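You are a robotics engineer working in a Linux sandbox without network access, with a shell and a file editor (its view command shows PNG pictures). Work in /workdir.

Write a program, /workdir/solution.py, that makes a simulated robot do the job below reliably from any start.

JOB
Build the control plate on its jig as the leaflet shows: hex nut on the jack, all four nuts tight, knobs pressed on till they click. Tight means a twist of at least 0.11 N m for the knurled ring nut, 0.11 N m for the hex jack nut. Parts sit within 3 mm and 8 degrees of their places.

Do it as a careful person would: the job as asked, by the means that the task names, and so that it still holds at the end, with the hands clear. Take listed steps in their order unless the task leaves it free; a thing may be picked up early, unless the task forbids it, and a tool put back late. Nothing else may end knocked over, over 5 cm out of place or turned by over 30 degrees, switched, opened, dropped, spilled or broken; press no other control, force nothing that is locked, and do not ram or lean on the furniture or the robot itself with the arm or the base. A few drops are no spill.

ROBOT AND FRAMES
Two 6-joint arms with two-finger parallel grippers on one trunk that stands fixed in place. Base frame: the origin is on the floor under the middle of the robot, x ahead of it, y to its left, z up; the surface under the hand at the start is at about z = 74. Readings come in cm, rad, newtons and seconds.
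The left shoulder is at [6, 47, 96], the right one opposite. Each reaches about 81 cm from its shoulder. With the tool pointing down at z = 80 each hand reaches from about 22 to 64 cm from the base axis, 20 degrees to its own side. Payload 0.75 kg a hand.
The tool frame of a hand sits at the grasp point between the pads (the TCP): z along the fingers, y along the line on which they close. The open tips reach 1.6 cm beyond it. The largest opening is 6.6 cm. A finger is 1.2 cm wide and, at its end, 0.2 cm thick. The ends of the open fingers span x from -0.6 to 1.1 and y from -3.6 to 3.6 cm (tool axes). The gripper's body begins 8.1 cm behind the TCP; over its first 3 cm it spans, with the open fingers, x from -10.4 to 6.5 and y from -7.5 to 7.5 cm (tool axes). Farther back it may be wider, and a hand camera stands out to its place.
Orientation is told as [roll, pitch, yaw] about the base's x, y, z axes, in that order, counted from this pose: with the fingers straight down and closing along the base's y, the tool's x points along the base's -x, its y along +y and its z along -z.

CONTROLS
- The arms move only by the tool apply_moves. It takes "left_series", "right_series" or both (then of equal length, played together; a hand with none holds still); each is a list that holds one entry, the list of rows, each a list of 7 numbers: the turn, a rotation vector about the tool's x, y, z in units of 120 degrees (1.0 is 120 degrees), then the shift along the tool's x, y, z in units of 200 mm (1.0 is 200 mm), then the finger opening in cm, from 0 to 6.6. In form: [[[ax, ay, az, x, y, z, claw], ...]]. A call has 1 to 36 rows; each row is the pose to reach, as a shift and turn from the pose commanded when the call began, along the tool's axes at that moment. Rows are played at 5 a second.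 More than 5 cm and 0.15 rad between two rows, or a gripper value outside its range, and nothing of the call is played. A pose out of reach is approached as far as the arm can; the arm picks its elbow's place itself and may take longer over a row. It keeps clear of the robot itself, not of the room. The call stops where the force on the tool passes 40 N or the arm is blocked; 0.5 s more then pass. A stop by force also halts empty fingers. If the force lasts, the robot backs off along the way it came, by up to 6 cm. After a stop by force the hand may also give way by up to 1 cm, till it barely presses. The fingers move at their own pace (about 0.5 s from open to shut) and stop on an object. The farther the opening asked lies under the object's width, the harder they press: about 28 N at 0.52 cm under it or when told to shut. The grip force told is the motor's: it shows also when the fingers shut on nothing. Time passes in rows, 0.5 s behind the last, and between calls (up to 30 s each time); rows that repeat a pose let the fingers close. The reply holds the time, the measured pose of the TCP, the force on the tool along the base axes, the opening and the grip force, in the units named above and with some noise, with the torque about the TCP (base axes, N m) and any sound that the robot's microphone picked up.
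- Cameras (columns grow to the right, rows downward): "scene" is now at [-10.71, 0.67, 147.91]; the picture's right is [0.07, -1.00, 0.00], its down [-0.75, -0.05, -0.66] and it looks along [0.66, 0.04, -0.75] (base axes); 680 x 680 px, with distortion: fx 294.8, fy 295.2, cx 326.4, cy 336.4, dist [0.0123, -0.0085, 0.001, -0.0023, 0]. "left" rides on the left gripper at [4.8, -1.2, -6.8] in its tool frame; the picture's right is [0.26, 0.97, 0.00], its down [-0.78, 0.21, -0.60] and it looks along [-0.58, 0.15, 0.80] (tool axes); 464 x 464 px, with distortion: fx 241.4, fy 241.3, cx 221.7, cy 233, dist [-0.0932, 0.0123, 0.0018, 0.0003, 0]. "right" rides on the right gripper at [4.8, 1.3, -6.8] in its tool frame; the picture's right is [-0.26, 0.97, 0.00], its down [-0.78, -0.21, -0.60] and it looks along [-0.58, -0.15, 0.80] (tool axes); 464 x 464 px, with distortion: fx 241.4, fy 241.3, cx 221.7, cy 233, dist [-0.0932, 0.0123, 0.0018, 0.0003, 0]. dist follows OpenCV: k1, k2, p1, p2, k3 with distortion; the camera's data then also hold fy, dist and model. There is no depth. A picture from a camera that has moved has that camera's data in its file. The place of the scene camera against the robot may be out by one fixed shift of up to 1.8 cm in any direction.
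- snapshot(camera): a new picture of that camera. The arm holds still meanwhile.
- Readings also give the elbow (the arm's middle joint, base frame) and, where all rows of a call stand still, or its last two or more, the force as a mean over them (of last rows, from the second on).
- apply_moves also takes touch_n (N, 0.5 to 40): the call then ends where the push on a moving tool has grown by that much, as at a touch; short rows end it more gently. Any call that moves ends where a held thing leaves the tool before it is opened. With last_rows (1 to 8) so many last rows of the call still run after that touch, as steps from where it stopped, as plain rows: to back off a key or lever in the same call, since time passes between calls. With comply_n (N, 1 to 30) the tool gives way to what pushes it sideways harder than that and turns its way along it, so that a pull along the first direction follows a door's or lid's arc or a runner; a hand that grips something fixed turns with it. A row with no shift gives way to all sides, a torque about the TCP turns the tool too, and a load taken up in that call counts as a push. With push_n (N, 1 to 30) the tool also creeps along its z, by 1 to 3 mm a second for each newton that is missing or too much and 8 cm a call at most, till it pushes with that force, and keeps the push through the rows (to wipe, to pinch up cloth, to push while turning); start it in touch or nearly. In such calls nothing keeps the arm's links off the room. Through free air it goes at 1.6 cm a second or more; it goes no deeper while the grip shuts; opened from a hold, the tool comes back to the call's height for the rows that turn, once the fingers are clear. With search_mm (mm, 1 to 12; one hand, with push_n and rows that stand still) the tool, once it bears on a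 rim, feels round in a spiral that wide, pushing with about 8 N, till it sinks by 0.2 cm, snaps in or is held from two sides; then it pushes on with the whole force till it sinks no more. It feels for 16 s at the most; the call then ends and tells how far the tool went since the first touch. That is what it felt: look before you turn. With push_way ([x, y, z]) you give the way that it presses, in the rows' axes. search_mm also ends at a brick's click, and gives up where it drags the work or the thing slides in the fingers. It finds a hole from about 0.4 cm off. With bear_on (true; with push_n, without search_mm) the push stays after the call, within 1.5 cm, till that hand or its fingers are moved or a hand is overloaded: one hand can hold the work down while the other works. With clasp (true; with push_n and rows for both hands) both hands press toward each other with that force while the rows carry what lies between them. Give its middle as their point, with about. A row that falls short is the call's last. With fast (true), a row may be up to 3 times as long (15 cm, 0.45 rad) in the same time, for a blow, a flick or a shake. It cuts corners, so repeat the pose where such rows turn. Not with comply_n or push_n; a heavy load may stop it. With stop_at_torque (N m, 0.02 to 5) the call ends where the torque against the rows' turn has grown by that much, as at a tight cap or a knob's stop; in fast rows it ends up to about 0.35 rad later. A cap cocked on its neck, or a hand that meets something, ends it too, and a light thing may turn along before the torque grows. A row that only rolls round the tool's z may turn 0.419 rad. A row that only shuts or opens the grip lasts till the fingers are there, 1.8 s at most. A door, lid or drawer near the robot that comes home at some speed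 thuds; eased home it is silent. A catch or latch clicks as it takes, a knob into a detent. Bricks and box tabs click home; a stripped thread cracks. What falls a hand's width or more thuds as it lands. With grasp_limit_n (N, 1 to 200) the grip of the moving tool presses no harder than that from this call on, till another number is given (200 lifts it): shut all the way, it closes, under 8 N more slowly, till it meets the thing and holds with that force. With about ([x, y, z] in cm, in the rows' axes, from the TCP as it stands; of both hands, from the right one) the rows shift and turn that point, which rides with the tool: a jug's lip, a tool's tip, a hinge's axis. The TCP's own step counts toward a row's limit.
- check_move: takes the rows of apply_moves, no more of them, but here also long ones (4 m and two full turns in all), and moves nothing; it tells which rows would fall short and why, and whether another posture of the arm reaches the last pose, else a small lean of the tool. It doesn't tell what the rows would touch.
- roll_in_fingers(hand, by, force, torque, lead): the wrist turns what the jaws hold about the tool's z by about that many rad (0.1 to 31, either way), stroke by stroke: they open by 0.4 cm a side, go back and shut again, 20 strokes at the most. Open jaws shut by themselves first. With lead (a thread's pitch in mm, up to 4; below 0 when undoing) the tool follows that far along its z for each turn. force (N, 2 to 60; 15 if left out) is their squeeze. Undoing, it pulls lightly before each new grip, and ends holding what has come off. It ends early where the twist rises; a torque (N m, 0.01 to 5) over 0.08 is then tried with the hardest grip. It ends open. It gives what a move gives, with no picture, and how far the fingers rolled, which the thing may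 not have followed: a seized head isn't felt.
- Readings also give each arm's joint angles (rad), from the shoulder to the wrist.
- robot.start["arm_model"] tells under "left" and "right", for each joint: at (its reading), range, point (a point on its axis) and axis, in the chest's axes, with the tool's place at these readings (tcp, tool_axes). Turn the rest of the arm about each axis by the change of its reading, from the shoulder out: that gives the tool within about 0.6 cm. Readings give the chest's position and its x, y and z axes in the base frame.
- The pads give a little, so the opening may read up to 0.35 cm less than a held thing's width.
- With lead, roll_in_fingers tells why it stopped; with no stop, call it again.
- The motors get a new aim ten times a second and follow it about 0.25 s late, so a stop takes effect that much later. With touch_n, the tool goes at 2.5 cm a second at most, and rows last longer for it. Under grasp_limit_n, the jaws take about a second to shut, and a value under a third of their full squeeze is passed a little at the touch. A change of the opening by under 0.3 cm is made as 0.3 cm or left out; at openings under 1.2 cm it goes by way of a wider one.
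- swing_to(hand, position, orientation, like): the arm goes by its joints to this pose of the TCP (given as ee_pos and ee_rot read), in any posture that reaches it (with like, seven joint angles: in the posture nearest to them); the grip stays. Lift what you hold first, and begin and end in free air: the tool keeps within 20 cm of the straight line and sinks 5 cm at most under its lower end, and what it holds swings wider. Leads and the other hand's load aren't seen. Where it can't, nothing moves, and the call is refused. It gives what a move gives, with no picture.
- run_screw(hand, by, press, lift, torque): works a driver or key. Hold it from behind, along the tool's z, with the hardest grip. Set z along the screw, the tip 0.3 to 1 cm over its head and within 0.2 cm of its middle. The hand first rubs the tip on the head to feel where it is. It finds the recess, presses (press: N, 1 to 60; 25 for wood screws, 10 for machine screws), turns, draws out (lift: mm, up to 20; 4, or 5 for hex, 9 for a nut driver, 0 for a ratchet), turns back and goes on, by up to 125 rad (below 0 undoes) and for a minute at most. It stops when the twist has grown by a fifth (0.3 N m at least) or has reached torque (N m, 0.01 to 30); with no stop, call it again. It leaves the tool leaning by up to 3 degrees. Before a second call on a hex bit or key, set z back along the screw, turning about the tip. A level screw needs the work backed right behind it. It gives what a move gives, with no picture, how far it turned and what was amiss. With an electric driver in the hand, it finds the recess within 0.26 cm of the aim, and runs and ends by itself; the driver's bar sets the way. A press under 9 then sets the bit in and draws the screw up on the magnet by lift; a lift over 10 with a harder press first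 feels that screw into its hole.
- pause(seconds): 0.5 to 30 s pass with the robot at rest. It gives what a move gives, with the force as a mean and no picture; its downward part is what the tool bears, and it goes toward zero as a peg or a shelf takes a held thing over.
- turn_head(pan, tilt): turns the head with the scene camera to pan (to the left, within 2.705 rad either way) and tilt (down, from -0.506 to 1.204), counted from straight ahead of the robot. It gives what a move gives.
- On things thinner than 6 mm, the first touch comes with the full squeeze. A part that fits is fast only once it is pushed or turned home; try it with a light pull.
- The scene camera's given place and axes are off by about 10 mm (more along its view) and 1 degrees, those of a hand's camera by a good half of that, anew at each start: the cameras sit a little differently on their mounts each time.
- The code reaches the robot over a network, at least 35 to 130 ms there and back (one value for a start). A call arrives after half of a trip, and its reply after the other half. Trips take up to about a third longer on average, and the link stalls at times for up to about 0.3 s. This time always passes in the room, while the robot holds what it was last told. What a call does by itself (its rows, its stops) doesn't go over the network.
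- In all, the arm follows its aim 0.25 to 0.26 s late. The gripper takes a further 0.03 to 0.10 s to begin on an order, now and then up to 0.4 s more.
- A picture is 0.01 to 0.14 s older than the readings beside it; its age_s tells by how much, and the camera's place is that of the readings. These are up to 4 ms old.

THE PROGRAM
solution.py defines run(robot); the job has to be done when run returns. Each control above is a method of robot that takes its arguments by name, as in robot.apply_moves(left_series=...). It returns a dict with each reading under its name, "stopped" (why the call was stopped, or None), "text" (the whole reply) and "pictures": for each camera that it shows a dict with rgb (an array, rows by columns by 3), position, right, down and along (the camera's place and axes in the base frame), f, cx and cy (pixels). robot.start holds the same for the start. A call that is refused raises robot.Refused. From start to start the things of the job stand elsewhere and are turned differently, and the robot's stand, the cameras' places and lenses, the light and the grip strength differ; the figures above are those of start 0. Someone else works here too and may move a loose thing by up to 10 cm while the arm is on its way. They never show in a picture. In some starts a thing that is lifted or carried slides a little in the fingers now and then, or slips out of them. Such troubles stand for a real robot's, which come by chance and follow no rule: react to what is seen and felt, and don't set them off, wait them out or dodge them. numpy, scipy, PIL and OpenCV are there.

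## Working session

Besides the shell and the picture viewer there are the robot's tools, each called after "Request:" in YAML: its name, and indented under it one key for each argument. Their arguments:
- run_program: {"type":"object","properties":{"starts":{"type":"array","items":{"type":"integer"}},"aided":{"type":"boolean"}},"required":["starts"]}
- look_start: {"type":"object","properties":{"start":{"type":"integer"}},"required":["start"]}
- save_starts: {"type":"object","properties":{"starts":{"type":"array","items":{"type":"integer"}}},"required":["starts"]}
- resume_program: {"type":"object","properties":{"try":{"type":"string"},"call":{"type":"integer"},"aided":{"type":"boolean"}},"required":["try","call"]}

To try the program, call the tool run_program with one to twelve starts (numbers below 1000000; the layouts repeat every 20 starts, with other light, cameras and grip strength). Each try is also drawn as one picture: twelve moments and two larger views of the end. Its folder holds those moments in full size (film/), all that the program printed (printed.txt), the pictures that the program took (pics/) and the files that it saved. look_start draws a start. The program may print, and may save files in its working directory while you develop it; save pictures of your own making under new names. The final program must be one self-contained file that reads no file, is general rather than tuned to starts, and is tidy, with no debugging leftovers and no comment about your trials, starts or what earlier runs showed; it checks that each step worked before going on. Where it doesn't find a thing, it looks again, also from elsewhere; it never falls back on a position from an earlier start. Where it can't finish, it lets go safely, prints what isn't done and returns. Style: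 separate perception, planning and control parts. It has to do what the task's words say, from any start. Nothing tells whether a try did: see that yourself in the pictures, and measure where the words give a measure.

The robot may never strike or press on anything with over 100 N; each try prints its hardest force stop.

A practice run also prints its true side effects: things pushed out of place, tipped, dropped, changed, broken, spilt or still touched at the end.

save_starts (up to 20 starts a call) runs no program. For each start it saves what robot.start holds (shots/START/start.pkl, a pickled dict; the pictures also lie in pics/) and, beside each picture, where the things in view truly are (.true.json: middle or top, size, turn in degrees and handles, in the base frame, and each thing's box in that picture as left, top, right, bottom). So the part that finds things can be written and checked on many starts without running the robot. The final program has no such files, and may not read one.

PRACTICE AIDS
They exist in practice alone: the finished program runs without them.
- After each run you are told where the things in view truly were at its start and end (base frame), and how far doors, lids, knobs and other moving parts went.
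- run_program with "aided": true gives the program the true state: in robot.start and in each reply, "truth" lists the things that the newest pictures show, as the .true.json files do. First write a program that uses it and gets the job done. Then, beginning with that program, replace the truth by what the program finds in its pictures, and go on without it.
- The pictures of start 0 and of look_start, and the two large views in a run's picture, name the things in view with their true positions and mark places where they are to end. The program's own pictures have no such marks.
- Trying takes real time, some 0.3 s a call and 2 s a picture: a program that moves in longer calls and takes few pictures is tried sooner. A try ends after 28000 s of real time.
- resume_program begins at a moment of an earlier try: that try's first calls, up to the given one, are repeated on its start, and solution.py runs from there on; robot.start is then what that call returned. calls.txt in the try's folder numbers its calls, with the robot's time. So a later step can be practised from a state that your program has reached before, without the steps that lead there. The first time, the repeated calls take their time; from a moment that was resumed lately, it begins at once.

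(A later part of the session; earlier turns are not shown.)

```bash
cd /workdir; cat src/8_job.py
```

```text
# ============================================================ control: handling the parts

SEATING_TORQUE, FINAL_TORQUE = 0.13, 0.19


class Hands:
    """Both arms at the bench; one works while the other waits aside."""

    def __init__(self, robot, bench):
        self.robot, self.bench = robot, bench
        self.arms = [Arm(robot, side) for side in ("left", "right")]
        self.arm = None                     # the one at work
        self.held, self.grip = None, None   # the kind of part in it, and its pose in the tool frame

    def nearest_arm(self, point):
        return min(self.arms, key=lambda arm: norm((point - arm.shoulder)[:2]))

    def obstacles(self, *without):
        return Obstacles(FIXTURES + [(PLATFORM, self.arms[0].cal.base)] + self.bench.bodies(*without))

    @property
    def load(self):
        return Part(self.held, self.arm.tool @ self.grip)

    @staticmethod
    def waiting_place(arm):
        side = np.sign(arm.linkage.shoulder[1])
        return arm.cal.base @ upright((27, 36 * side, BENCH_HEIGHT + 22), -0.5 * side) @ hold(0, 0, 0)

    def park(self):
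        if self.arm:
            self.go(self.arm, self.waiting_place(self.arm), FULL_OPEN)
            self.arm.swing(self.arm.order)
            self.arm = None

    def choose(self, arm):
        if arm is not self.arm:
            self.park()
            self.arm = arm

    def go(self, arm, goal, claw=None):
        """Take a hand to a pose, over everything that lies between."""
        self.choose(arm)
        points = hand_points(arm.opening, arm.opening if claw is None else claw)
        if self.held:
            points = np.vstack([points, carry(self.grip, self.held.shape.points[::3])])
        way = plan_way(arm, self.obstacles(), shifted(goal, -arm.beyond_reach(goal)), points)
        if not arm.in_step:
            arm.move(way[0])
            arm.swing(arm.order)
        if self.held:
            arm.move(*way)
        else:
            arm.move(*way, claw=claw, pace=4, fast=True)

    def rise(self, height):
        T = shifted(self.arm.tool, UP * height)
        self.arm.move(shifted(T, -self.arm.beyond_reach(T) * 0.5), pace=0.8)

    def look(self, *beside):
        """A picture from the hand at work, with its calibration brought up to date."""
        view = self.arm.snapshot()
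        if not self.held:
            sight_fingers(self.arm, view)
        hiding = self.bench.bodies() + [part.body for part in beside] + ([self.load.body] if self.held else [])
        sight_station(self.arm, view, hiding)
        return view

    def look_at(self, arm, point, distance, *attitude):
        self.go(arm, plan_look(arm, self.obstacles(), point, distance, *attitude), FULL_OPEN)
        return self.look()

    def calibrate(self, arm):
        """Learn from the fingers and the station where an arm and its camera truly are."""
        for roll in (0, 1.2, -1.2):
            arm.cal = Calibration(arm.linkage, arm.cal.base, arm.told_mount)
            self.go(arm, plan_look(arm, self.obstacles(), np.zeros(3), 18, roll), 1.5)
            for opening in (1.5, 3.5, FULL_OPEN):
                arm.grip(opening)
                view = arm.snapshot()
                sight_fingers(arm, view)
            view.T = inverse(arm.cal.base) @ view.T
            station = find_station(view)
            if station is None:
                continue
            arm.cal.base = inverse(station)
            arm.locate(view)
            sight_station(arm, view)
            middle = np.array([0, 2.5 * np.sign(arm.shoulder[1]), 1])
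            views = [self.look_at(arm, middle, distance, *deg(attitude)) for distance, *attitude in
                     ((12, -70, 12, 0), (10, -140, 0, 12), (9, 0, 25, -12), (10, 140, 15, 0), (8, 70, 0, 12), (7, 0, 0, 0))]
            if all(view.placed for view in views[-3:]):
                return
        raise Trouble("the jig is not to be seen")

    def pick(self, plan):
        arm, part, kind = plan.arm, plan.part, plan.part.kind
        top = carry(part.T, kind.shape.corners)[:, 2].max()
        goal = part.T @ plan.grasp
        self.go(arm, shifted(goal, UP * (top + 1.2 - carry(goal, TIP)[2])), kind.grip_width + SPREAD_TO_TAKE)
        view, others = self.look(), FIXTURES + self.bench.bodies(part)
        tilt = 0.002 if tilt_of(part.T) < 0.03 else 0.05
        seen = refit(view, part, loose(0.25, 0.01 + tilt, tilt, 0.1), others, shift=12)
        note('seen', kind.name, seen.score, untwist(seen.T @ inverse(part.T), part.middle))
        SHOW(view, [seen], 'seen')
        if seen.score < 0.45:
            raise Trouble(f"the {kind.name} is no longer where it was")
        part.T = seen.T
        goal = part.T @ plan.grasp
        arm.move(shifted(goal, UP * 0.7), pace=0.8)
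        miss = arm.glide(shifted(goal, UP * 0.1 * plan.touch), sideways=0.1)
        if abs(miss[2]) > 0.3:
            raise Trouble(f"the fingers did not get down round the {kind.name}")
        for _ in range(3 * plan.touch):
            arm.nudge(-UP * 0.1)
        arm.grip(0)
        note('grip', miss, arm.opening, arm.reply[arm.side + '_grasp_force'], arm.tip)
        if not -0.32 < arm.opening - kind.grip_width < 0.15:
            raise Trouble(f"the fingers missed the {kind.name}")
        self.bench.loose.remove(part)
        self.held, self.grip = kind, inverse(arm.tool) @ part.T
        self.grip[1, 3] -= carry(self.grip, UP * kind.grip_height)[1] * (kind is not PLATE)
        self.look_at_load()
        self.rise(2.5)

    def holds(self):
        return self.held is not None and self.arm.opening > self.held.grip_width - 0.45

    def look_at_load(self):
        if not self.holds():
            raise Trouble(f"the {self.held.name} has left the fingers")
        self.grip, score = sight_held(self.look(), self.held, self.grip, FIXTURES + self.bench.bodies())
        return score

    def lower(self, target, gap, gates, slack):
        """Lower the held part past the heights at which it may catch; tells whether it got home."""
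        arm, point, floor = self.arm, self.grip[:3, 3], target[2, 3] + gap
        spin = {JACK: 0.04, PLATE: 0.015}.get(self.held, 0)

        def height():
            return self.load.T[2, 3]

        def come_to(z):
            goal = shifted(target @ inverse(self.grip), UP * (z - target[2, 3]))
            if height() > z + 0.7:
                arm.move(shifted(goal, UP * 0.45), pace=0.35)
            arm.glide(goal, point, 0.06, 0.1)

        for gate in gates:
            come_to(gate + 0.1)
            a = self.load.T[:3, 3] - target[:3, 3] * [1, 1, 0]
            arm.nudge(UP * min(gate - 0.2 - height(), -0.05), point)
            b = height()
            if height() > gate - 0.13:
                arm.wiggle(0.25, 0.1, spin)
            note('gate', gate, a, b, self.load.T[:3, 3] - target[:3, 3] * [1, 1, 0], arm.force)
            if height() > gate - 0.13 and height() > floor + slack:
                return False
        if not gates or height() > floor + 0.9 and self.held is not KNOB:
            come_to(floor + 0.1 + slack * bool(gates))
        stuck = 0
        while height() > floor + 0.06 and stuck < 2:
            before = height()
            step = min(before - floor + 0.03, 0.35)
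            arm.nudge(-UP * step, point)
            if before - height() < 0.5 * step and gates:
                arm.wiggle(0.12, 0.05, spin, 2)
            stuck += before - height() < 0.07
            note('home', floor, self.load.T[:3, 3] - target[:3, 3] * [1, 1, 0], arm.force)
        return height() < floor + slack

    def put(self, target, gates=(), slack=0.3, extra=0.25):
        """Set the held part down, let it go and see how it sits."""
        arm, kind, obstacles = self.arm, self.held, self.obstacles()
        above = max([target[2, 3], *gates]) + 0.8 - target[2, 3]

        def plan():
            cost, turned, gap = plan_setting(arm, obstacles, kind, self.grip, target, extra)
            if np.isinf(cost):
                raise Trouble(f"the {kind.name} cannot be set down as it is held")
            return turned, gap, shifted(turned @ inverse(self.grip), UP * above)

        turned, gap, hover = plan()
        self.go(arm, hover)
        for _ in range(4):
            self.look_at_load()
            turned, gap, better = plan()
            if norm(untwist(better @ inverse(hover), arm.tip) * [1, 1, 1, 8, 8, 8]) > 0.3:
                arm.move(shifted(better, UP * 0.5), better, pace=0.6)
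                self.look_at_load()
                turned, gap, better = plan()
            if self.lower(turned, gap, gates, slack):
                break
            hover = better
            arm.move(shifted(arm.tool, UP * (above + 0.5 + target[2, 3] - self.load.T[2, 3])), hover, pace=0.6)
        else:
            raise Trouble(f"the {kind.name} does not go into its place")
        part = Part(kind, shifted(turned, UP * max(0, self.load.T[2, 3] - gap - target[2, 3])))
        self.let_go()
        view = self.look(part)
        seen = refit(view, part, loose(0.08 if gates else 0.2, 0.15 if gates else 0.01, 0.04 if gates else 0.002, 0.08),
                     FIXTURES + self.bench.bodies())
        note('put', kind.name, seen.score, seen.T[:3, 3], turn_vector(seen.T[:3, :3] @ turned[:3, :3].T))
        SHOW(view, [seen], 'put')
        return seen

    def set_aside(self):
        """Put the held part down on the free spot that suits its grip best."""
        obstacles, kind = self.obstacles(), self.held
        self.rise(2.5)
        self.look_at_load()
        settings = [plan_setting(self.arm, obstacles, kind, self.grip, place, 1.5, kind is not PLATE)
                    for place in waysides(self.arms, obstacles, kind) if place[2, 3] != PEG_TOP]
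        return self.put(min(settings, key=lambda setting: setting[0])[1], extra=1.5)

    def let_go(self):
        self.arm.relax()
        if self.holds() or self.held is None:
            self.arm.grip(self.arm.opening + 1.2)
        self.held = None
        self.rise(2.6)

    def stroke(self, nut, torque, slow):
        """Grip a nut and turn it clockwise: how far it went, and whether the torque stopped it."""
        arm, height = self.arm, max(nut.T[2, 3] + 0.1, NUT_SEAT + 0.17)
        start, arc = plan_stroke(arm, nut, height)
        if norm(arm.tip - nut.middle) > 0.8:
            self.go(arm, shifted(start, UP * 2.5), nut.kind.grip_width + SPREAD_TO_TURN)
            arm.move(shifted(start, UP * 0.6), pace=0.8)
        else:
            back = wrap(yaw_of(start @ inverse(arm.tool)) - 2.5) + 2.5
            arm.check(arm.follow(arm.circling(nut.middle, back, 0.36), free=False, fast=True))
        for _ in range(3):
            miss = arm.glide(start, sideways=0.13, over=0.12, under=height - NUT_SEAT - 0.04)
            arm.grip(0)
            note('regrip', miss, arm.opening, arm.tip)
            if -0.32 < arm.opening - nut.kind.grip_width < -0.02 or arm.tip[2] > NUT_SEAT + 0.15:
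                break
            arm.grip(nut.kind.grip_width + SPREAD_TO_TURN)
            self.rise(1.0)
        if not -0.35 < arm.opening - nut.kind.grip_width < 0.2:
            raise Trouble(f"the fingers missed the {nut.kind.name}")
        arm.play([arm.taken_up(arm.bearing(0.2) * [0, 1, 0, 0, 0, 0]) + arm.bearing(0.2)])
        roll = arm.q[5]
        route = arm.circling(nut.middle, -arc, 0.13 if slow else 0.36)
        stopped = arm.follow(route, free=False, fast=not slow, stop_at_torque=torque)
        note('stroke', slow, torque, arc, arm.q[5] - roll, bool(stopped), arm.moment, arm.tip, arm.force, arm.opening, (arm.q - arm.order)[5])
        nut.T = upright(nut.T[:3, 3], yaw_of(arm.tool @ pose(R=FINGERS_DOWN)))
        arm.relax(nut.kind.grip_width + SPREAD_TO_TURN)
        return arm.q[5] - roll, bool(stopped)

    def screw_down(self, nut):
        """Turn a nut down stroke by stroke until it is tight, then once more, harder."""
        self.choose(self.nearest_arm(nut.middle))
        turned, unseen, stops, torque = 0.0, 0.0, 0, SEATING_TORQUE
        while turned < 70 and stops < 8:
            gone, stopped = self.stroke(nut, torque, slow=turned > 22 or nut.T[2, 3] < NUT_SEAT + 0.12)
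            turned, unseen, stops = turned + gone, unseen + gone, stops + stopped
            if stopped or unseen > 3.5:
                view, unseen = self.look(), 0.0
                seen = refit(view, nut, loose(0.04, 0.12, 0.02, 0.05), FIXTURES + self.bench.bodies(nut))
                note('nut', turned, seen.score, seen.T[:3, 3], np.degrees(tilt_of(seen.T)), yaw_of(inverse(nut.T) @ seen.T))
                SHOW(view, [seen], 'nut')
                nut.T = upright(seen.T[:3, 3], yaw_of(nut.T))
            if stopped and stops > 1 and gone < 1.2 and nut.T[2, 3] < NUT_SEAT + 0.2:
                self.rise(2.6)
                return
            torque = FINAL_TORQUE if stopped else SEATING_TORQUE
        raise Trouble(f"the {nut.kind.name} does not get tight")

    def press_home(self, knob):
        """Press a knob down with shut fingers until it clicks."""
        arm = self.nearest_arm(knob.middle)
        table = knob.T @ upright((0, 0, KNOB.height - KNOB.grip_height)) @ grasps(KNOB)[0]
        cost, _ = rate_poses(arm, self.obstacles(knob), KNOB, table)
        goal = table.reshape(-1, 4, 4)[cost.argmin()]
        self.go(arm, shifted(goal, UP * 1.0), 0)
        arm.glide(shifted(goal, UP * 0.15))
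        clicked = False
        for _ in range(22):
            stopped = arm.play([arm.order + arm.bearing(0.3)] * 2)
            clicked = "heard" in arm.reply["text"]
            note('press', arm.tip, arm.force, stopped, clicked)
            if stopped or clicked:
                break
        arm.relax()
        self.rise(1.5)
        arm.grip(3.2)
        view = self.look()
        seen = refit(view, knob, loose(0.05, 0.2, 0.02, 0.02), FIXTURES + self.bench.bodies(knob))
        note('knob', seen.score, seen.T[:3, 3])
        SHOW(view, [seen], 'knob')
        knob.T = seen.T
        if not clicked:
            raise Trouble("the knob does not click")


# ============================================================ the job

Step = collections.namedtuple("Step", "kind place gates slack")
STEPS = ([Step(POT, (0, y, POT_FLOOR), [BLOCK_TOP], 0.2) for y in POST_Y[:3]]
         + [Step(JACK, (0, POST_Y[3], JACK_FLOOR), [LOW_BLOCK_TOP], 0.2),
            Step(PLATE, (0, 0, PLATE_SEAT), [SHAFT_TOP, BUSHING_TOP], 0.2)]
         + [Step(WASHER, (0, y, WASHER_SEAT), [SHAFT_TOP, BUSHING_TOP], 0.2) for y in POST_Y[:3]]
         + [Step(WASHER, (0, POST_Y[3], WASHER_SEAT), [BUSHING_TOP], 0.2)]
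         + [Step(RING_NUT, (0, y, 3.65), [SHAFT_TOP], 0.3) for y in POST_Y[:3]]
         + [Step(HEX_NUT, (0, POST_Y[3], 3.65), [BUSHING_TOP], 0.25)]
         + [Step(KNOB, (0, y, 4.2), [SHAFT_TOP], 0.35) for y in POST_Y[:3]])
BENCH_SPOTS = [(-9, 22), (9, 24), (12, 8), (-9, 6), (-9, -10), (10, -8)]
BOARD_SPOTS = [(0, -18), (8, -18)]


class Job:
    """Builds the control plate step by step."""

    def __init__(self, robot):
        self.robot, self.bench = robot, Bench()
        self.hands = Hands(robot, self.bench)
        self.done = 0

    def set_up(self):
        hands = self.hands
        for arm in hands.arms:
            arm.swing(arm.cal.joints(hands.waiting_place(arm)))
        station = find_station(View(self.robot.start["pictures"]["scene"]))
        for pan in (0, 0.35, -0.35):
            if station is None:
                self.robot.turn_head(pan=pan, tilt=0.9)
                station = find_station(View(self.robot.snapshot(camera="scene")["pictures"]["scene"]))
        if station is None:
            raise Trouble("the jig is not to be seen")
        self.bench.loose.append(Part(PLATE, pose(PLATE_STAND)))
        base = inverse(station)
        for arm in hands.arms:
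            arm.cal.base = base
            hands.calibrate(arm)
            base = arm.cal.base
            for x, y in BENCH_SPOTS:
                if (y > 0) == (arm.side == "left"):
                    self.survey((x, y), TALL_PARTS, 19, arm=arm)
        for spot in BOARD_SPOTS:
            self.survey(spot, RINGS, 8, arm=arm)

    def survey(self, spot, kinds, distance, roll=0.0, arm=None):
        point = np.array([*spot[:2], 0.0])
        view = self.hands.look_at(arm or self.hands.nearest_arm(point), point, distance, roll)
        self.bench.take_in(view, kinds, point, 1.1 * distance + 1)

    def retrieve(self, kind, spot):
        """Look for a part that was lost near a spot."""
        known = len(self.bench.all(kind))
        for distance, roll in ((9, 0.0), (13, 1.6), (13, -1.6)):
            self.survey(spot, (kind,), distance, roll)
            if len(self.bench.all(kind)) > known:
                return

    def search(self, kind):
        """Look over the bench until a loose part of a kind is known."""
        spots = BOARD_SPOTS * (kind in RINGS) + BENCH_SPOTS
        for distance, roll in ((8 if kind in RINGS else 19, 0.0), (13, 1.6), (13, -1.6)):
            for spot in spots:
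                if self.bench.all(kind):
                    return
                self.survey(spot, RINGS if kind in RINGS else TALL_PARTS, distance, roll)
        raise Trouble(f"no {kind.name} is to be found")

    def plan(self, step):
        """The best carry of any part that suits a step, seen from near by."""
        hands, checked = self.hands, []
        for _ in range(8):
            self.search(step.kind)
            parts = checked or self.bench.all(step.kind)
            plan = min((plan_carry(hands.arms, hands.obstacles(part), part, pose(step.place)) for part in parts),
                       key=lambda plan: plan.cost)
            note('plan', step.kind.name, plan.cost, plan.arm.side, plan.part.T[:3, 3], np.degrees(np.arccos(-(plan.part.T @ plan.grasp)[2, 2])), plan.touch, plan.direct, plan.target[:3, 3])
            if checked or step.kind is PLATE:
                if np.isinf(plan.cost):
                    raise Trouble(f"the {step.kind.name} cannot be taken")
                return plan
            self.survey(plan.part.middle, RINGS + TALL_PARTS, 7, arm=plan.arm)
            checked = [part for part in self.bench.all(step.kind) if norm(part.middle - plan.part.middle) < 2]
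        raise Trouble(f"no {step.kind.name} is to be found")

    def fit(self, step):
        """Bring a part to its place on the jig."""
        plan = self.plan(step)
        self.hands.pick(plan)
        if not plan.direct:
            self.note_down(self.hands.put(plan.target, [PIN_TOP] * int(plan.target[2, 3] > 1)))
            return None
        part = self.hands.put(plan.target, step.gates, step.slack)
        miss = part.T[:3, 3] - step.place
        if part.score < 0.4 or norm(miss[:2]) > 0.25 or miss[2] > step.slack + 0.05 or tilt_of(part.T) > deg(7):
            self.bench.loose.append(part)
            raise Trouble(f"the {step.kind.name} does not sit right")
        return part

    def note_down(self, part):
        """Remember a part that was set aside, looking for it if it was not seen well."""
        if part.score > 0.45:
            self.bench.loose.append(part)
        else:
            self.retrieve(part.kind, part.middle)

    def recover(self):
        """Get the hand empty and clear, and find again what it has lost."""
        hands = self.hands
        for _ in range(4):
            try:
                if hands.holds():
                    self.note_down(hands.set_aside())
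                elif hands.arm:
                    kind, spot = hands.held, hands.arm.tip
                    hands.let_go()
                    if kind:
                        self.retrieve(kind, spot)
                return
            except Trouble as trouble:
                note('TROUBLE in recovery', trouble)
                continue
        raise Trouble("the hand does not get free")

    def work(self, step):
        part = None
        for _ in range(7):
            try:
                if part is None:
                    part = self.fit(step)
                    if part is None:
                        continue
                    self.bench.built.append(part)
                    CHECK(self, 'p')
                if step.kind in (RING_NUT, HEX_NUT):
                    self.hands.screw_down(part)
                if step.kind is KNOB:
                    self.hands.press_home(part)
                return
            except Trouble as trouble:
                note('TROUBLE', trouble)
                self.recover()
        raise Trouble(f"the {step.kind.name} could not be fitted")

    def build(self):
        while self.done < len(STEPS):
            note('STEP', self.done, STEPS[self.done].kind.name)
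            self.work(STEPS[self.done])
            self.done += 1
            CHECK(self, 's')
        self.hands.park()
```

```bash
cd /workdir; cat dev/main.py dev/lg.sh dev/ed.py dev/mont.py; ls runs | tail -20; ls runs/031_start100 | head -30; cat dev/resume.json
```

```text
from harness import *
import traceback,json
cv2.setNumThreads(1)
def shown(view,parts,tag,crop=True):
    items=[(p.kind.shape,p.T,(0,255,0)) for p in parts]
    if crop and parts[0].kind is not PLATE: im=overlay(view,items,3,parts[0].middle,70 if parts[0].kind in RINGS else 90); im=cv2.resize(im,(420,420),interpolation=cv2.INTER_AREA)
    else: im=overlay(view,items,1)
    cv2.putText(im,f'{core.CALLS[0]} {tag}',(4,16),0,.55,(0,255,255),2); cv2.imwrite(f'o{core.CALLS[0]:04d}_{tag}.jpg',im,[1,88])
    d=dict(T=view.T,tool=view.tool,opening=view.opening,parts=[(p.kind.name,p.T) for p in parts],bodies=[(p.kind.name,p.T) for p in JOB[0].bench.built],loose=[(p.kind.name,p.T) for p in JOB[0].bench.loose],focal=view.focal,centre=view.centre,lens=view.lens,png=cv2.imencode('.png',view.rgb)[1])
    pickle.dump(d,open(f'v{core.CALLS[0]:04d}_{tag}.pkl','wb'))
KINDS={k.name:k for k in RINGS+TALL_PARTS+(PLATE,)}
def kind_of(n): return KINDS[n]
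core.Kind.__reduce__=lambda s:(kind_of,(s.name,))
JOB=[None]
def check(job,tag):
    for a in job.hands.arms: a.reply={k:v for k,v in a.reply.items() if k!='pictures'}
    pickle.dump((core.CALLS[0],job),open(f'ck{core.CALLS[0]:04d}_{tag}{job.done}.pkl','wb')); note('CHECKPOINT',tag,job.done,'t',job.robot.last.get('time_s'),'cpu',time.process_time())
def start(robot,path=None):
    robot=begin(robot); core.SHOWN[0]=shown; core.CHECKS[0]=check
    if path:
        job=load(path); job.robot=job.hands.robot=robot
        for a in job.hands.arms: a.robot=robot
    else: job=Job(robot)
    JOB[0]=job
    return job
def extra(job):
    s=int(os.getcwd().split('start')[-1])
    if s not in(100,115,111): return
    H=job.hands; nut=[p for p in job.bench.built if p.kind is HEX_NUT][0]; H.choose(H.nearest_arm(nut.middle))
    for t in(.25,.3,.4,.5,.7,1.): note('OVER',t,H.stroke(nut,t,True))
    H.rise(2.6); H.park()
def run(robot,last=99):
    path=None
    if robot.start['time_s']>0:
        s=os.getcwd().split('start')[-1]; path=json.load(open('/workdir/dev/resume.json'))[s]
    job=start(robot,path)
    try:
        if not path: job.set_up(); check(job,'s')
        job.build(); note('DONE'); extra(job)
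    except Exception as e:
        note('FAILED',traceback.format_exc()); print('FAILED at',job.done,repr(e))
#!/bin/bash
# usage: lg.sh RUN_START [from-call] [to-call] [exclude]
cd /workdir; R=$(ls -d runs/*$1 | tail -1); awk -v a=${2:-0} -v b=${3:-99999} '{ if ($1 ~ /^\[[0-9]+\]$/) n=substr($1,2,length($1)-2)+0; if (n>=a && n<=b) print }' $R/log.txt | grep -Ev "${4:-station|CHECKPOINT}" | sed -e 's/  */ /g' -e 's/\[ /[/g' | cut -c1-${W:-200}
def sub(f,a,b,n=1):
    s=open(f).read(); assert s.count(a)>=1,(f,a); open(f,'w').write(s.replace(a,b,n))
def between(f,a,b,new):
    s=open(f).read(); i=s.index(a); j=s.index(b,i) if b else len(s); open(f,'w').write(s[:i]+new+s[j:])
g,m,v,f,a,see,p,j=['/workdir/src/'+n for n in('1_geometry.py','2_models.py','3_view.py','4_find.py','5_arm.py','6_see.py','7_plan.py','8_job.py')]
import sys, cv2, numpy as np
def mont(ims, cols):
    h=max(i.shape[0] for i in ims); w=max(i.shape[1] for i in ims)
    rows=(len(ims)+cols-1)//cols
    o=np.zeros((rows*h,cols*w,3),np.uint8)
    for k,i in enumerate(ims):
        o[k//cols*h:k//cols*h+i.shape[0],k%cols*w:k%cols*w+i.shape[1]]=i
    return o
if __name__=='__main__':
    out=sys.argv[1]; cols=int(sys.argv[2]); sc=float(sys.argv[3])
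    ims=[]
    for f in sys.argv[4:]:
        i=cv2.imread(f); i=cv2.resize(i,None,fx=sc,fy=sc,interpolation=cv2.INTER_CUBIC if sc>1 else cv2.INTER_AREA)
        cv2.putText(i,f.split('/')[-1][:-4],(4,14),0,0.5,(0,255,255),1)
        ims.append(i)
    cv2.imwrite(out,mont(ims,cols))
027_start0
027_start12
027_start15
028_start0
028_start1
028_start3
029_start3
030_start3
031_start100
031_start101
031_start102
031_start103
031_start104
031_start106
031_start107
031_start109
031_start111
031_start115
031_start117
031_start118
calls.txt
ck0058_s0.pkl
ck0088_p0.pkl
ck0088_s1.pkl
ck0122_p1.pkl
ck0122_s2.pkl
ck0149_p2.pkl
ck0149_s3.pkl
ck0176_p3.pkl
ck0176_s4.pkl
ck0212_p4.pkl
ck0212_s5.pkl
ck0286_p5.pkl
ck0286_s6.pkl
ck0316_p6.pkl
ck0316_s7.pkl
ck0473_p7.pkl
ck0473_s8.pkl
ck0522_p8.pkl
ck0522_s9.pkl
ck0566_p9.pkl
ck0700_s10.pkl
ck0773_p10.pkl
ck0904_s11.pkl
ck0938_p11.pkl
ck1070_s12.pkl
ck1100_p12.pkl
ck1223_s13.pkl
ck1254_p13.pkl
ck1269_s14.pklcat: dev/resume.json: No such file or directory
```

```bash
cd /workdir; grep -n "OVER" runs/031_start100/log.txt; W=200 dev/lg.sh 031_start100 215 260 'station|glide'; echo ......; W=200 dev/lg.sh 031_start100 415 480 'station|glide'
```

```text
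772:[1368] OVER 0.250 (np.float64(2.045798354110475), True)
777:[1378] OVER 0.300 (np.float64(4.4627934198877695), True)
782:[1393] OVER 0.400 (np.float64(3.35457435381166), True)
786:[1409] OVER 0.500 (np.float64(4.413216318399863), False)
790:[1422] OVER 0.700 (np.float64(5.239032675882274), False)
795:[1434] OVER 1.000 (np.float64(1.5813629926553685), True)
[216] seen washer 0.755 [0.014 -0.008 0.004 -0. -0. -0.002]
[226] grip [0.125 0.07 -0.179] 1.650 23.000 [-2.547 -16.199 1.774]
[227] held washer 0.805 0.808 [0.004 0.007 0.011 -0.015 -0.004 -0. ]
[228] TEXT left stopped in row 5 (left hand): the held thing left the tool; the commanded pose is now the measured one ["left joints allow a turn about the tool's z of: [2.618, -3.491]", 'stopped in r
[228] TROUBLE the arm was stopped
[236] found [-2.586 -16.251 0. ] [('washer', [1.8, -15.9, 1.6], 0, 0, 0.67, 1.11), ('washer', [-2.5, -16.0, 1.6], 0, 0, 0.69, 1.16)]
[236] plan washer 0.439 left [-2.511 -15.957 1.601] 9.000 False True [0. 6.3 3.28]
[240] found [-2.511 -15.957 0. ] [('ring nut', [-2.6, -21.6, 1.6], 0, 0, 0.84, 1.07), ('ring nut', [1.8, -21.6, 1.6], 0, 0, 0.82, 1.01), ('washer', [-2.5, -16.0, 1.6], 0, 0, 0.81, 1.16), ('washer', [1
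[240] plan washer 0.439 left [-2.518 -15.99 1.601] 9.008 False True [0. 6.3 3.28]
[242] seen washer 0.766 [-0.019 0.018 0.002 -0. -0. -0.001]
[251] TROUBLE the fingers did not get down round the washer
[254] plan washer 0.438 left [-2.537 -15.973 1.604] 9.015 False True [0. 6.3 3.28]
[256] found [-2.537 -15.973 0. ] [('ring nut', [-2.6, -21.5, 1.6], 0, 0, 0.85, 1.08), ('ring nut', [1.8, -21.5, 1.6], 0, 0, 0.85, 1.03), ('washer', [1.8, -15.9, 1.6], 0, 0, 0.77, 1.14), ('washer', [-2
[256] plan washer 0.438 left [-2.544 -15.964 1.601] 9.007 False True [0. 6.3 3.28]
[258] seen washer 0.798 [-0.026 0.06 0. -0. -0. 0.001]
......
[417] gate 4.980 [-0.021 -0.002 5.085] 4.726 [0.01 -0.015 4.726] [-1.5 2. 2.9]
[428] gate 3.880 [0.023 0.031 3.932] 3.835 [0.159 -0.171 3.749] [-1.7 1. 6.4]
[430] home 3.344 [0.216 -0.28 3.664] [0.3 -0.2 10.8]
[432] home 3.344 [0.229 -0.316 3.623] [-2.9 1.8 14.1]
[434] home 3.344 [0.272 -0.411 3.387] [-2. 2.2 13.6]
[438] put washer 0.173 [0.002 -2.168 3.354] [-0.004 0.003 0. ]
[438] TROUBLE the washer does not sit right
[441] plan washer 0.246 left [0.002 -2.168 3.354] 0.269 True True [0. -2.1 3.28]
[443] found [0.003 -2.168 0. ] [('washer', [0.7, -3.4, 3.3], 0, 0, 0.82, 1.13)]
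[443] plan washer 0.332 left [0.746 -3.413 3.301] 0.003 True True [0. -2.1 3.28]
[445] seen washer 0.816 [-0.006 0.025 0.002 -0. -0. 0. ]
[452] grip [0.076 -0.026 -0.053] 1.670 22.800 [0.799 -3.399 3.209]
[453] held washer 0.754 0.756 [0.009 -0.035 0.006 -0.003 -0. -0. ]
[456] held washer 0.784 0.790 [0.001 0.002 0.001 -0.005 -0.004 0. ]
[461] gate 4.980 [-0.028 -0.065 4.989] 4.723 [-0.074 0.007 4.723] [-3.7 4.5 2.2]
[467] gate 3.880 [-0.02 -0.047 4.001] 3.899 [-0.108 0.1 3.496] [-2.4 1.8 1.6]
[469] home 3.404 [-0.116 0.043 3.356] [-1.8 2.4 2.4]
[473] put washer 0.854 [-0.049 -2.05 3.35 ] [-0.019 -0.002 -0. ]
[473] CHECKPOINT p 7 t None cpu 52.352
[473] CHECKPOINT s 8 t None cpu 52.353
[473] STEP 8 washer
[473] plan washer 0.584 right [7.111 -17.46 0.481] 9.000 True True [0. -6.3 3.28]
[477] found [7.111 -17.46 0. ] [('ring nut', [1.8, -21.5, 1.6], 0, 0, 0.76, 1.23), ('ring nut', [6.2, -21.5, 1.6], 0, 0, 0.76, 1.1), ('hex nut', [10.6, -21.5, 1.6], 0, 0, 0.78, 1.19), ('washer', [7.1,
[477] plan washer 0.584 right [7.074 -17.482 0.481] 9.000 True True [0. -6.3 3.28]
[479] seen washer 0.821 [0.069 0.032 0.003 0. 0. -0. ]
```

```bash
cd /workdir; sed -n '755,800p' runs/031_start100/log.txt | sed -e 's/  */ /g' | cut -c1-230 | grep -v station; W=170 dev/lg.sh 031_start100 286 416 'station|glide|found|plan|CHECK'; ls runs/031_start100/ | grep -v -E '^(o|v|ck)[0-9]'
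```

```text
[1348] glide 2 [ 0.039 -0.013 -0.042]
[1349] press [ 0.169 -2.223 6.038] [-5.5 6.9 1.2] None False
[1350] press [ 0.116 -2.163 5.859] [-6.9 6.7 4. ] None False
[1351] press [ 0.107 -2.169 5.858] [-5.8 7. 5.5] None False
[1352] press [ 0.096 -2.165 5.848] [-5.9 7.9 6.4] None False
[1353] press [ 0.086 -2.174 5.838] [-3.3 4.2 8.7] None False
[1354] press [ 0.096 -2.174 5.828] [-1.1 1.4 10.7] None False
[1355] TEXT left None ["left joints allow a turn about the tool's z of: [3.491, -2.443]", 'heard: snap']
[1355] press [ 0.138 -2.208 5.738] [-0.9 -0.7 12.7] None True
[1359] knob 0.688 [-0.047 -2.1 3.93 ]
[1359] CHECKPOINT s 16 t None cpu 96.525
[1361] DONE
[1364] glide 1 [ 0.101 -0.033 -0.09 ]
[1365] regrip [ 0.101 -0.033 -0.09 ] 1.520 [-0.125 -6.484 3.689]
[1367] TEXT left stopped in row 17 (left hand): the held thing left the tool; the commanded pose is now the measured one ["left joints allow a turn about the tool's z of: [3.142, -2.793]", 'stopped in row 17 (left hand): the held 
[1367] stroke True 0.250 4.850 2.045 True [0.11 0.18 0.01] [ 1.033 -6.267 3.989] [ 3.6 -3.4 -0.5] 0.000 0.000
[1368] OVER 0.250 (np.float64(2.045798354110475), True)
[1373] glide 1 [ 0.07 -0.074 -0.069]
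[1374] regrip [ 0.07 -0.074 -0.069] 1.470 [-0.035 -6.469 3.617]
[1377] TEXT left stopped in row 15 (left hand): the held thing left the tool; the commanded pose is now the measured one ["left joints allow a turn about the tool's z of: [0.873, -5.236]", 'stopped in row 15 (left hand): the held 
[1377] stroke True 0.300 4.903 4.461 True [0.13 0.14 0.01] [ 1.162 -5.756 3.547] [ 3.4 -3.9 -0.2] 0.000 0.000
[1378] OVER 0.300 (np.float64(4.4627934198877695), True)
[1388] glide 5 [-0.055 -0.037 0.003]
[1389] regrip [-0.055 -0.037 0.003] 1.430 [-0.068 -6.473 3.571]
[1392] TEXT left stopped in row 7 (left hand): the held thing left the tool; the commanded pose is now the measured one ["left joints allow a turn about the tool's z of: [1.571, -4.363]", 'stopped in row 7 (left hand): the held th
[1392] stroke True 0.400 4.646 3.359 True [0.18 0.17 0.02] [ 0.872 -5.081 3.411] [ 4. -4.9 1.1] 0.000 0.000
[1393] OVER 0.400 (np.float64(3.35457435381166), True)
[1404] glide 6 [ 0.091 -0.078 0.008]
[1405] regrip [ 0.091 -0.078 0.008] 1.470 [-0.176 -6.413 3.583]
[1408] stroke True 0.500 4.424 4.406 False [-0.15 -0.1 0.19] [ 0.089 -6.377 3.37 ] [-3.6 4.8 4.7] 1.540 -0.022
[1409] OVER 0.500 (np.float64(4.413216318399863), False)
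[1416] glide 4 [ 0.019 -0.016 -0.001]
[1417] regrip [ 0.019 -0.016 -0.001] 1.540 [-0.06 -6.498 3.595]
[1421] stroke True 0.700 5.255 5.232 False [-0.14 -0.08 0.33] [-0.242 -6.261 3.397] [-7.2 9.7 4.3] 1.500 -0.023
[1422] OVER 0.700 (np.float64(5.239032675882274), False)
[1430] glide 5 [-0.062 0.089 -0.008]
[1431] regrip [-0.062 0.089 -0.008] 1.520 [ 0.061 -6.609 3.629]
[1433] TEXT left stopped in row 14 (left hand): the held thing left the tool; the commanded pose is now the measured one ["left joints allow a turn about the tool's z of: [4.014, -1.92]", 'stopped in row 14 (left hand): the held t
[1433] stroke True 1.000 5.243 1.585 True [ 0.23 0.12 -0.01] [-1.09 -7.04 3.54] [ 3.7 -5.3 0.5] 0.000 0.000
[1434] OVER 1.000 (np.float64(1.5813629926553685), True)
[286] put washer 0.830 [-0.025 6.335 3.387] [0.004 0.004 0.002]
[286] STEP 6 washer
[290] seen washer 0.807 [-0.027 0.018 0.003 -0. -0. 0. ]
[293] grip [0.004 -0.041 -0.068] 1.670 23.400 [1.927 -16.16 1.716]
[294] held washer 0.815 0.842 [0.08 -0.129 0.072 -0.018 -0.008 0.001]
[297] held washer 0.797 0.802 [0.004 0.008 0.006 -0.007 -0.002 0.001]
[301] gate 4.980 [-0.027 -0.01 5.014] 4.796 [-0.111 -0.019 4.796] [-2.3 3.7 2.3]
[310] gate 3.880 [0.03 0.05 3.853] 3.804 [-0.104 0.112 3.557] [-0.6 -0.1 3. ]
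[312] home 3.390 [-0.085 0.077 3.387] [-2.1 -1. 3. ]
[316] put washer 0.866 [-0.007 2.213 3.266] [-0.001 -0.007 0.002]
[316] STEP 7 washer
[322] seen washer 0.635 [-0.009 -0.021 0.002 0. -0. -0.001]
[328] grip [0.073 0.005 -0.005] 1.670 23.300 [10.705 -15.793 1.622]
[329] held washer 0.810 0.812 [0.004 0.002 0.008 0.011 -0.008 -0.001]
[330] TROUBLE the washer cannot be set down as it is held
[332] held washer 0.682 0.694 [-0.003 -0.006 0.005 0.004 -0.004 0. ]
[334] held washer 0.750 0.754 [-0.007 0.005 0.002 -0.001 0.002 -0.001]
[343] home 0.126 [-0.022 0.19 0.137] [-3.8 -6.7 6.5]
[347] put washer 0.805 [-9.971 -9.363 0.012] [0. -0. 0.]
[353] seen washer 0.847 [-0.009 0.036 0.001 -0. -0. 0.001]
[364] grip [0.021 -0.028 0.119] 1.670 23.000 [-9.589 -9.823 0.015]
[365] held washer 0.208 0.210 [0.007 -0.033 0.006 -0.002 -0.001 -0. ]
[368] held washer 0.219 0.231 [0.047 0.096 -0.003 -0.002 0. 0. ]
[370] held washer 0.268 0.252 [0.048 0.005 0.001 0.005 0.003 0. ]
[377] gate 4.980 [-0.036 0.029 4.959] 4.959 [-0.065 -0.068 4.886] [-6.2 8.9 2.9]
[379] held washer 0.322 0.333 [-0.037 0.05 -0.009 -0.003 -0.002 -0. ]
[387] gate 4.980 [0.042 0.006 4.968] 4.874 [0.009 -0.034 4.718] [-1.8 1.2 3.8]
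[394] gate 3.880 [-0.035 0.055 4.025] 3.887 [0.15 -0.04 3.849] [-2.6 3.3 8.6]
[396] held washer 0.186 0.180 [0.042 0.027 0.008 -0. -0.003 -0. ]
[400] gate 4.980 [-0.039 0.009 5.129] 4.697 [-0.095 0.091 4.697] [-0.7 1.9 3.3]
[408] gate 3.880 [-0.036 0.017 3.958] 3.828 [0.158 -0.035 3.782] [-5.2 6.4 4.3]
[410] held washer 0.227 0.248 [-0.067 0.065 -0.017 -0.001 0.001 0. ]
[412] held washer 0.139 0.187 [0.043 -0.099 0.076 0.102 0.064 0.004]
calls.txt
film
film.png
log.txt
pics
printed.txt
solution.py
```

```bash
cd /workdir/runs/031_start100; ls o03[3-9]* o04[0-4]*; python /workdir/dev/mont.py /tmp/m.png 4 0.8 o0353_seen.jpg o0365_held.jpg o0368_held.jpg o0379_held.jpg o0412_held.jpg o0438_put.jpg o0445_seen.jpg o0473_put.jpg; cd /workdir; W=170 dev/lg.sh 031_start100 473 566 'station|glide|CHECK'
```

```text
o0332_held.jpg
o0334_held.jpg
o0347_put.jpg
o0351_found.jpg
o0353_seen.jpg
o0365_held.jpg
o0368_held.jpg
o0370_held.jpg
o0379_held.jpg
o0396_held.jpg
o0410_held.jpg
o0412_held.jpg
o0438_put.jpg
o0443_found.jpg
o0445_seen.jpg
[473] put washer 0.854 [-0.049 -2.05 3.35 ] [-0.019 -0.002 -0. ]
[473] STEP 8 washer
[473] plan washer 0.584 right [7.111 -17.46 0.481] 9.000 True True [0. -6.3 3.28]
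[477] found [7.111 -17.46 0. ] [('ring nut', [1.8, -21.5, 1.6], 0, 0, 0.76, 1.23), ('ring nut', [6.2, -21.5, 1.6], 0, 0, 0.76, 1.1), ('hex nut', [10.6, -21.5, 1.6], 0, 0,
[477] plan washer 0.584 right [7.074 -17.482 0.481] 9.000 True True [0. -6.3 3.28]
[479] seen washer 0.821 [0.069 0.032 0.003 0. 0. -0. ]
[489] grip [0.073 0.051 -0.037] 1.650 23.400 [7.095 -17.121 0.606]
[490] held washer 0.861 0.841 [0.018 -0.027 -0.001 0.014 0.005 0.001]
[493] held washer 0.778 0.789 [0.011 -0.014 0.01 0.008 0.009 -0.001]
[497] gate 3.880 [-0.009 0.04 4.006] 3.975 [0.044 0.061 3.925] [-9.3 -14.7 0.9]
[499] held washer 0.385 0.563 [0.02 -0.02 0.042 -0.193 -0.112 0.001]
[501] held washer 0.753 0.769 [-0.002 -0.007 0.01 0.014 0.006 0.001]
[508] gate 3.880 [-0.024 -0.021 3.944] 3.894 [0.093 -0.16 3.903] [-2.8 -3.4 0.9]
[510] held washer 0.737 0.750 [0.004 -0.006 0.005 0.008 -0. 0.003]
[516] gate 3.880 [-0.004 -0.022 3.967] 3.588 [0.012 -0.005 3.588] [-7.9 -9.4 2.3]
[518] home 3.352 [0.042 0.062 3.347] [-7.8 -10.9 1.6]
[522] put washer 0.800 [0.089 -6.4 3.288] [0.002 -0.003 0. ]
[522] STEP 9 ring nut
[522] plan ring nut 1.281 left [-2.606 -21.528 1.6 ] 19.997 False True [0. 6.3 3.65]
[526] found [-2.606 -21.528 0. ] [('ring nut', [1.8, -21.5, 1.6], 0, 0, 0.86, 1.13), ('ring nut', [-2.6, -21.5, 1.6], -1, 0, 0.8, 1.06)]
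[526] plan ring nut 1.185 left [-2.589 -21.528 1.601] 20.000 False True [0. 6.3 3.65]
[529] seen ring nut 0.780 [0.002 -0.024 0. 0. 0. -0. ]
[538] grip [0.037 0.022 0.064] 1.560 22.800 [-2.591 -21.78 1.593]
[539] held ring nut 0.695 0.699 [0.001 -0.008 0.015 0.005 0.006 0.003]
[543] held ring nut 0.748 0.765 [-0.003 -0.009 0.009 0.01 0.008 0.003]
[553] gate 4.980 [-0. 0.036 5.218] 4.910 [-0.32 0.135 4.387] [-2.7 4.1 2.3]
[555] home 3.650 [-0.278 0.082 4.216] [-3.6 4.5 2.2]
[556] home 3.650 [-0.164 0.117 3.995] [-4.8 5.5 1.7]
[558] home 3.650 [-0.013 0.077 3.829] [5.4 -5.6 8.5]
[560] home 3.650 [0.024 0.03 3.806] [3.5 -4.1 13.8]
[562] home 3.650 [0.019 0.025 3.777] [-2.9 3.7 10.1]
[566] put ring nut 0.802 [0.005 6.28 3.849] [-0.013 -0.014 0. ]
```

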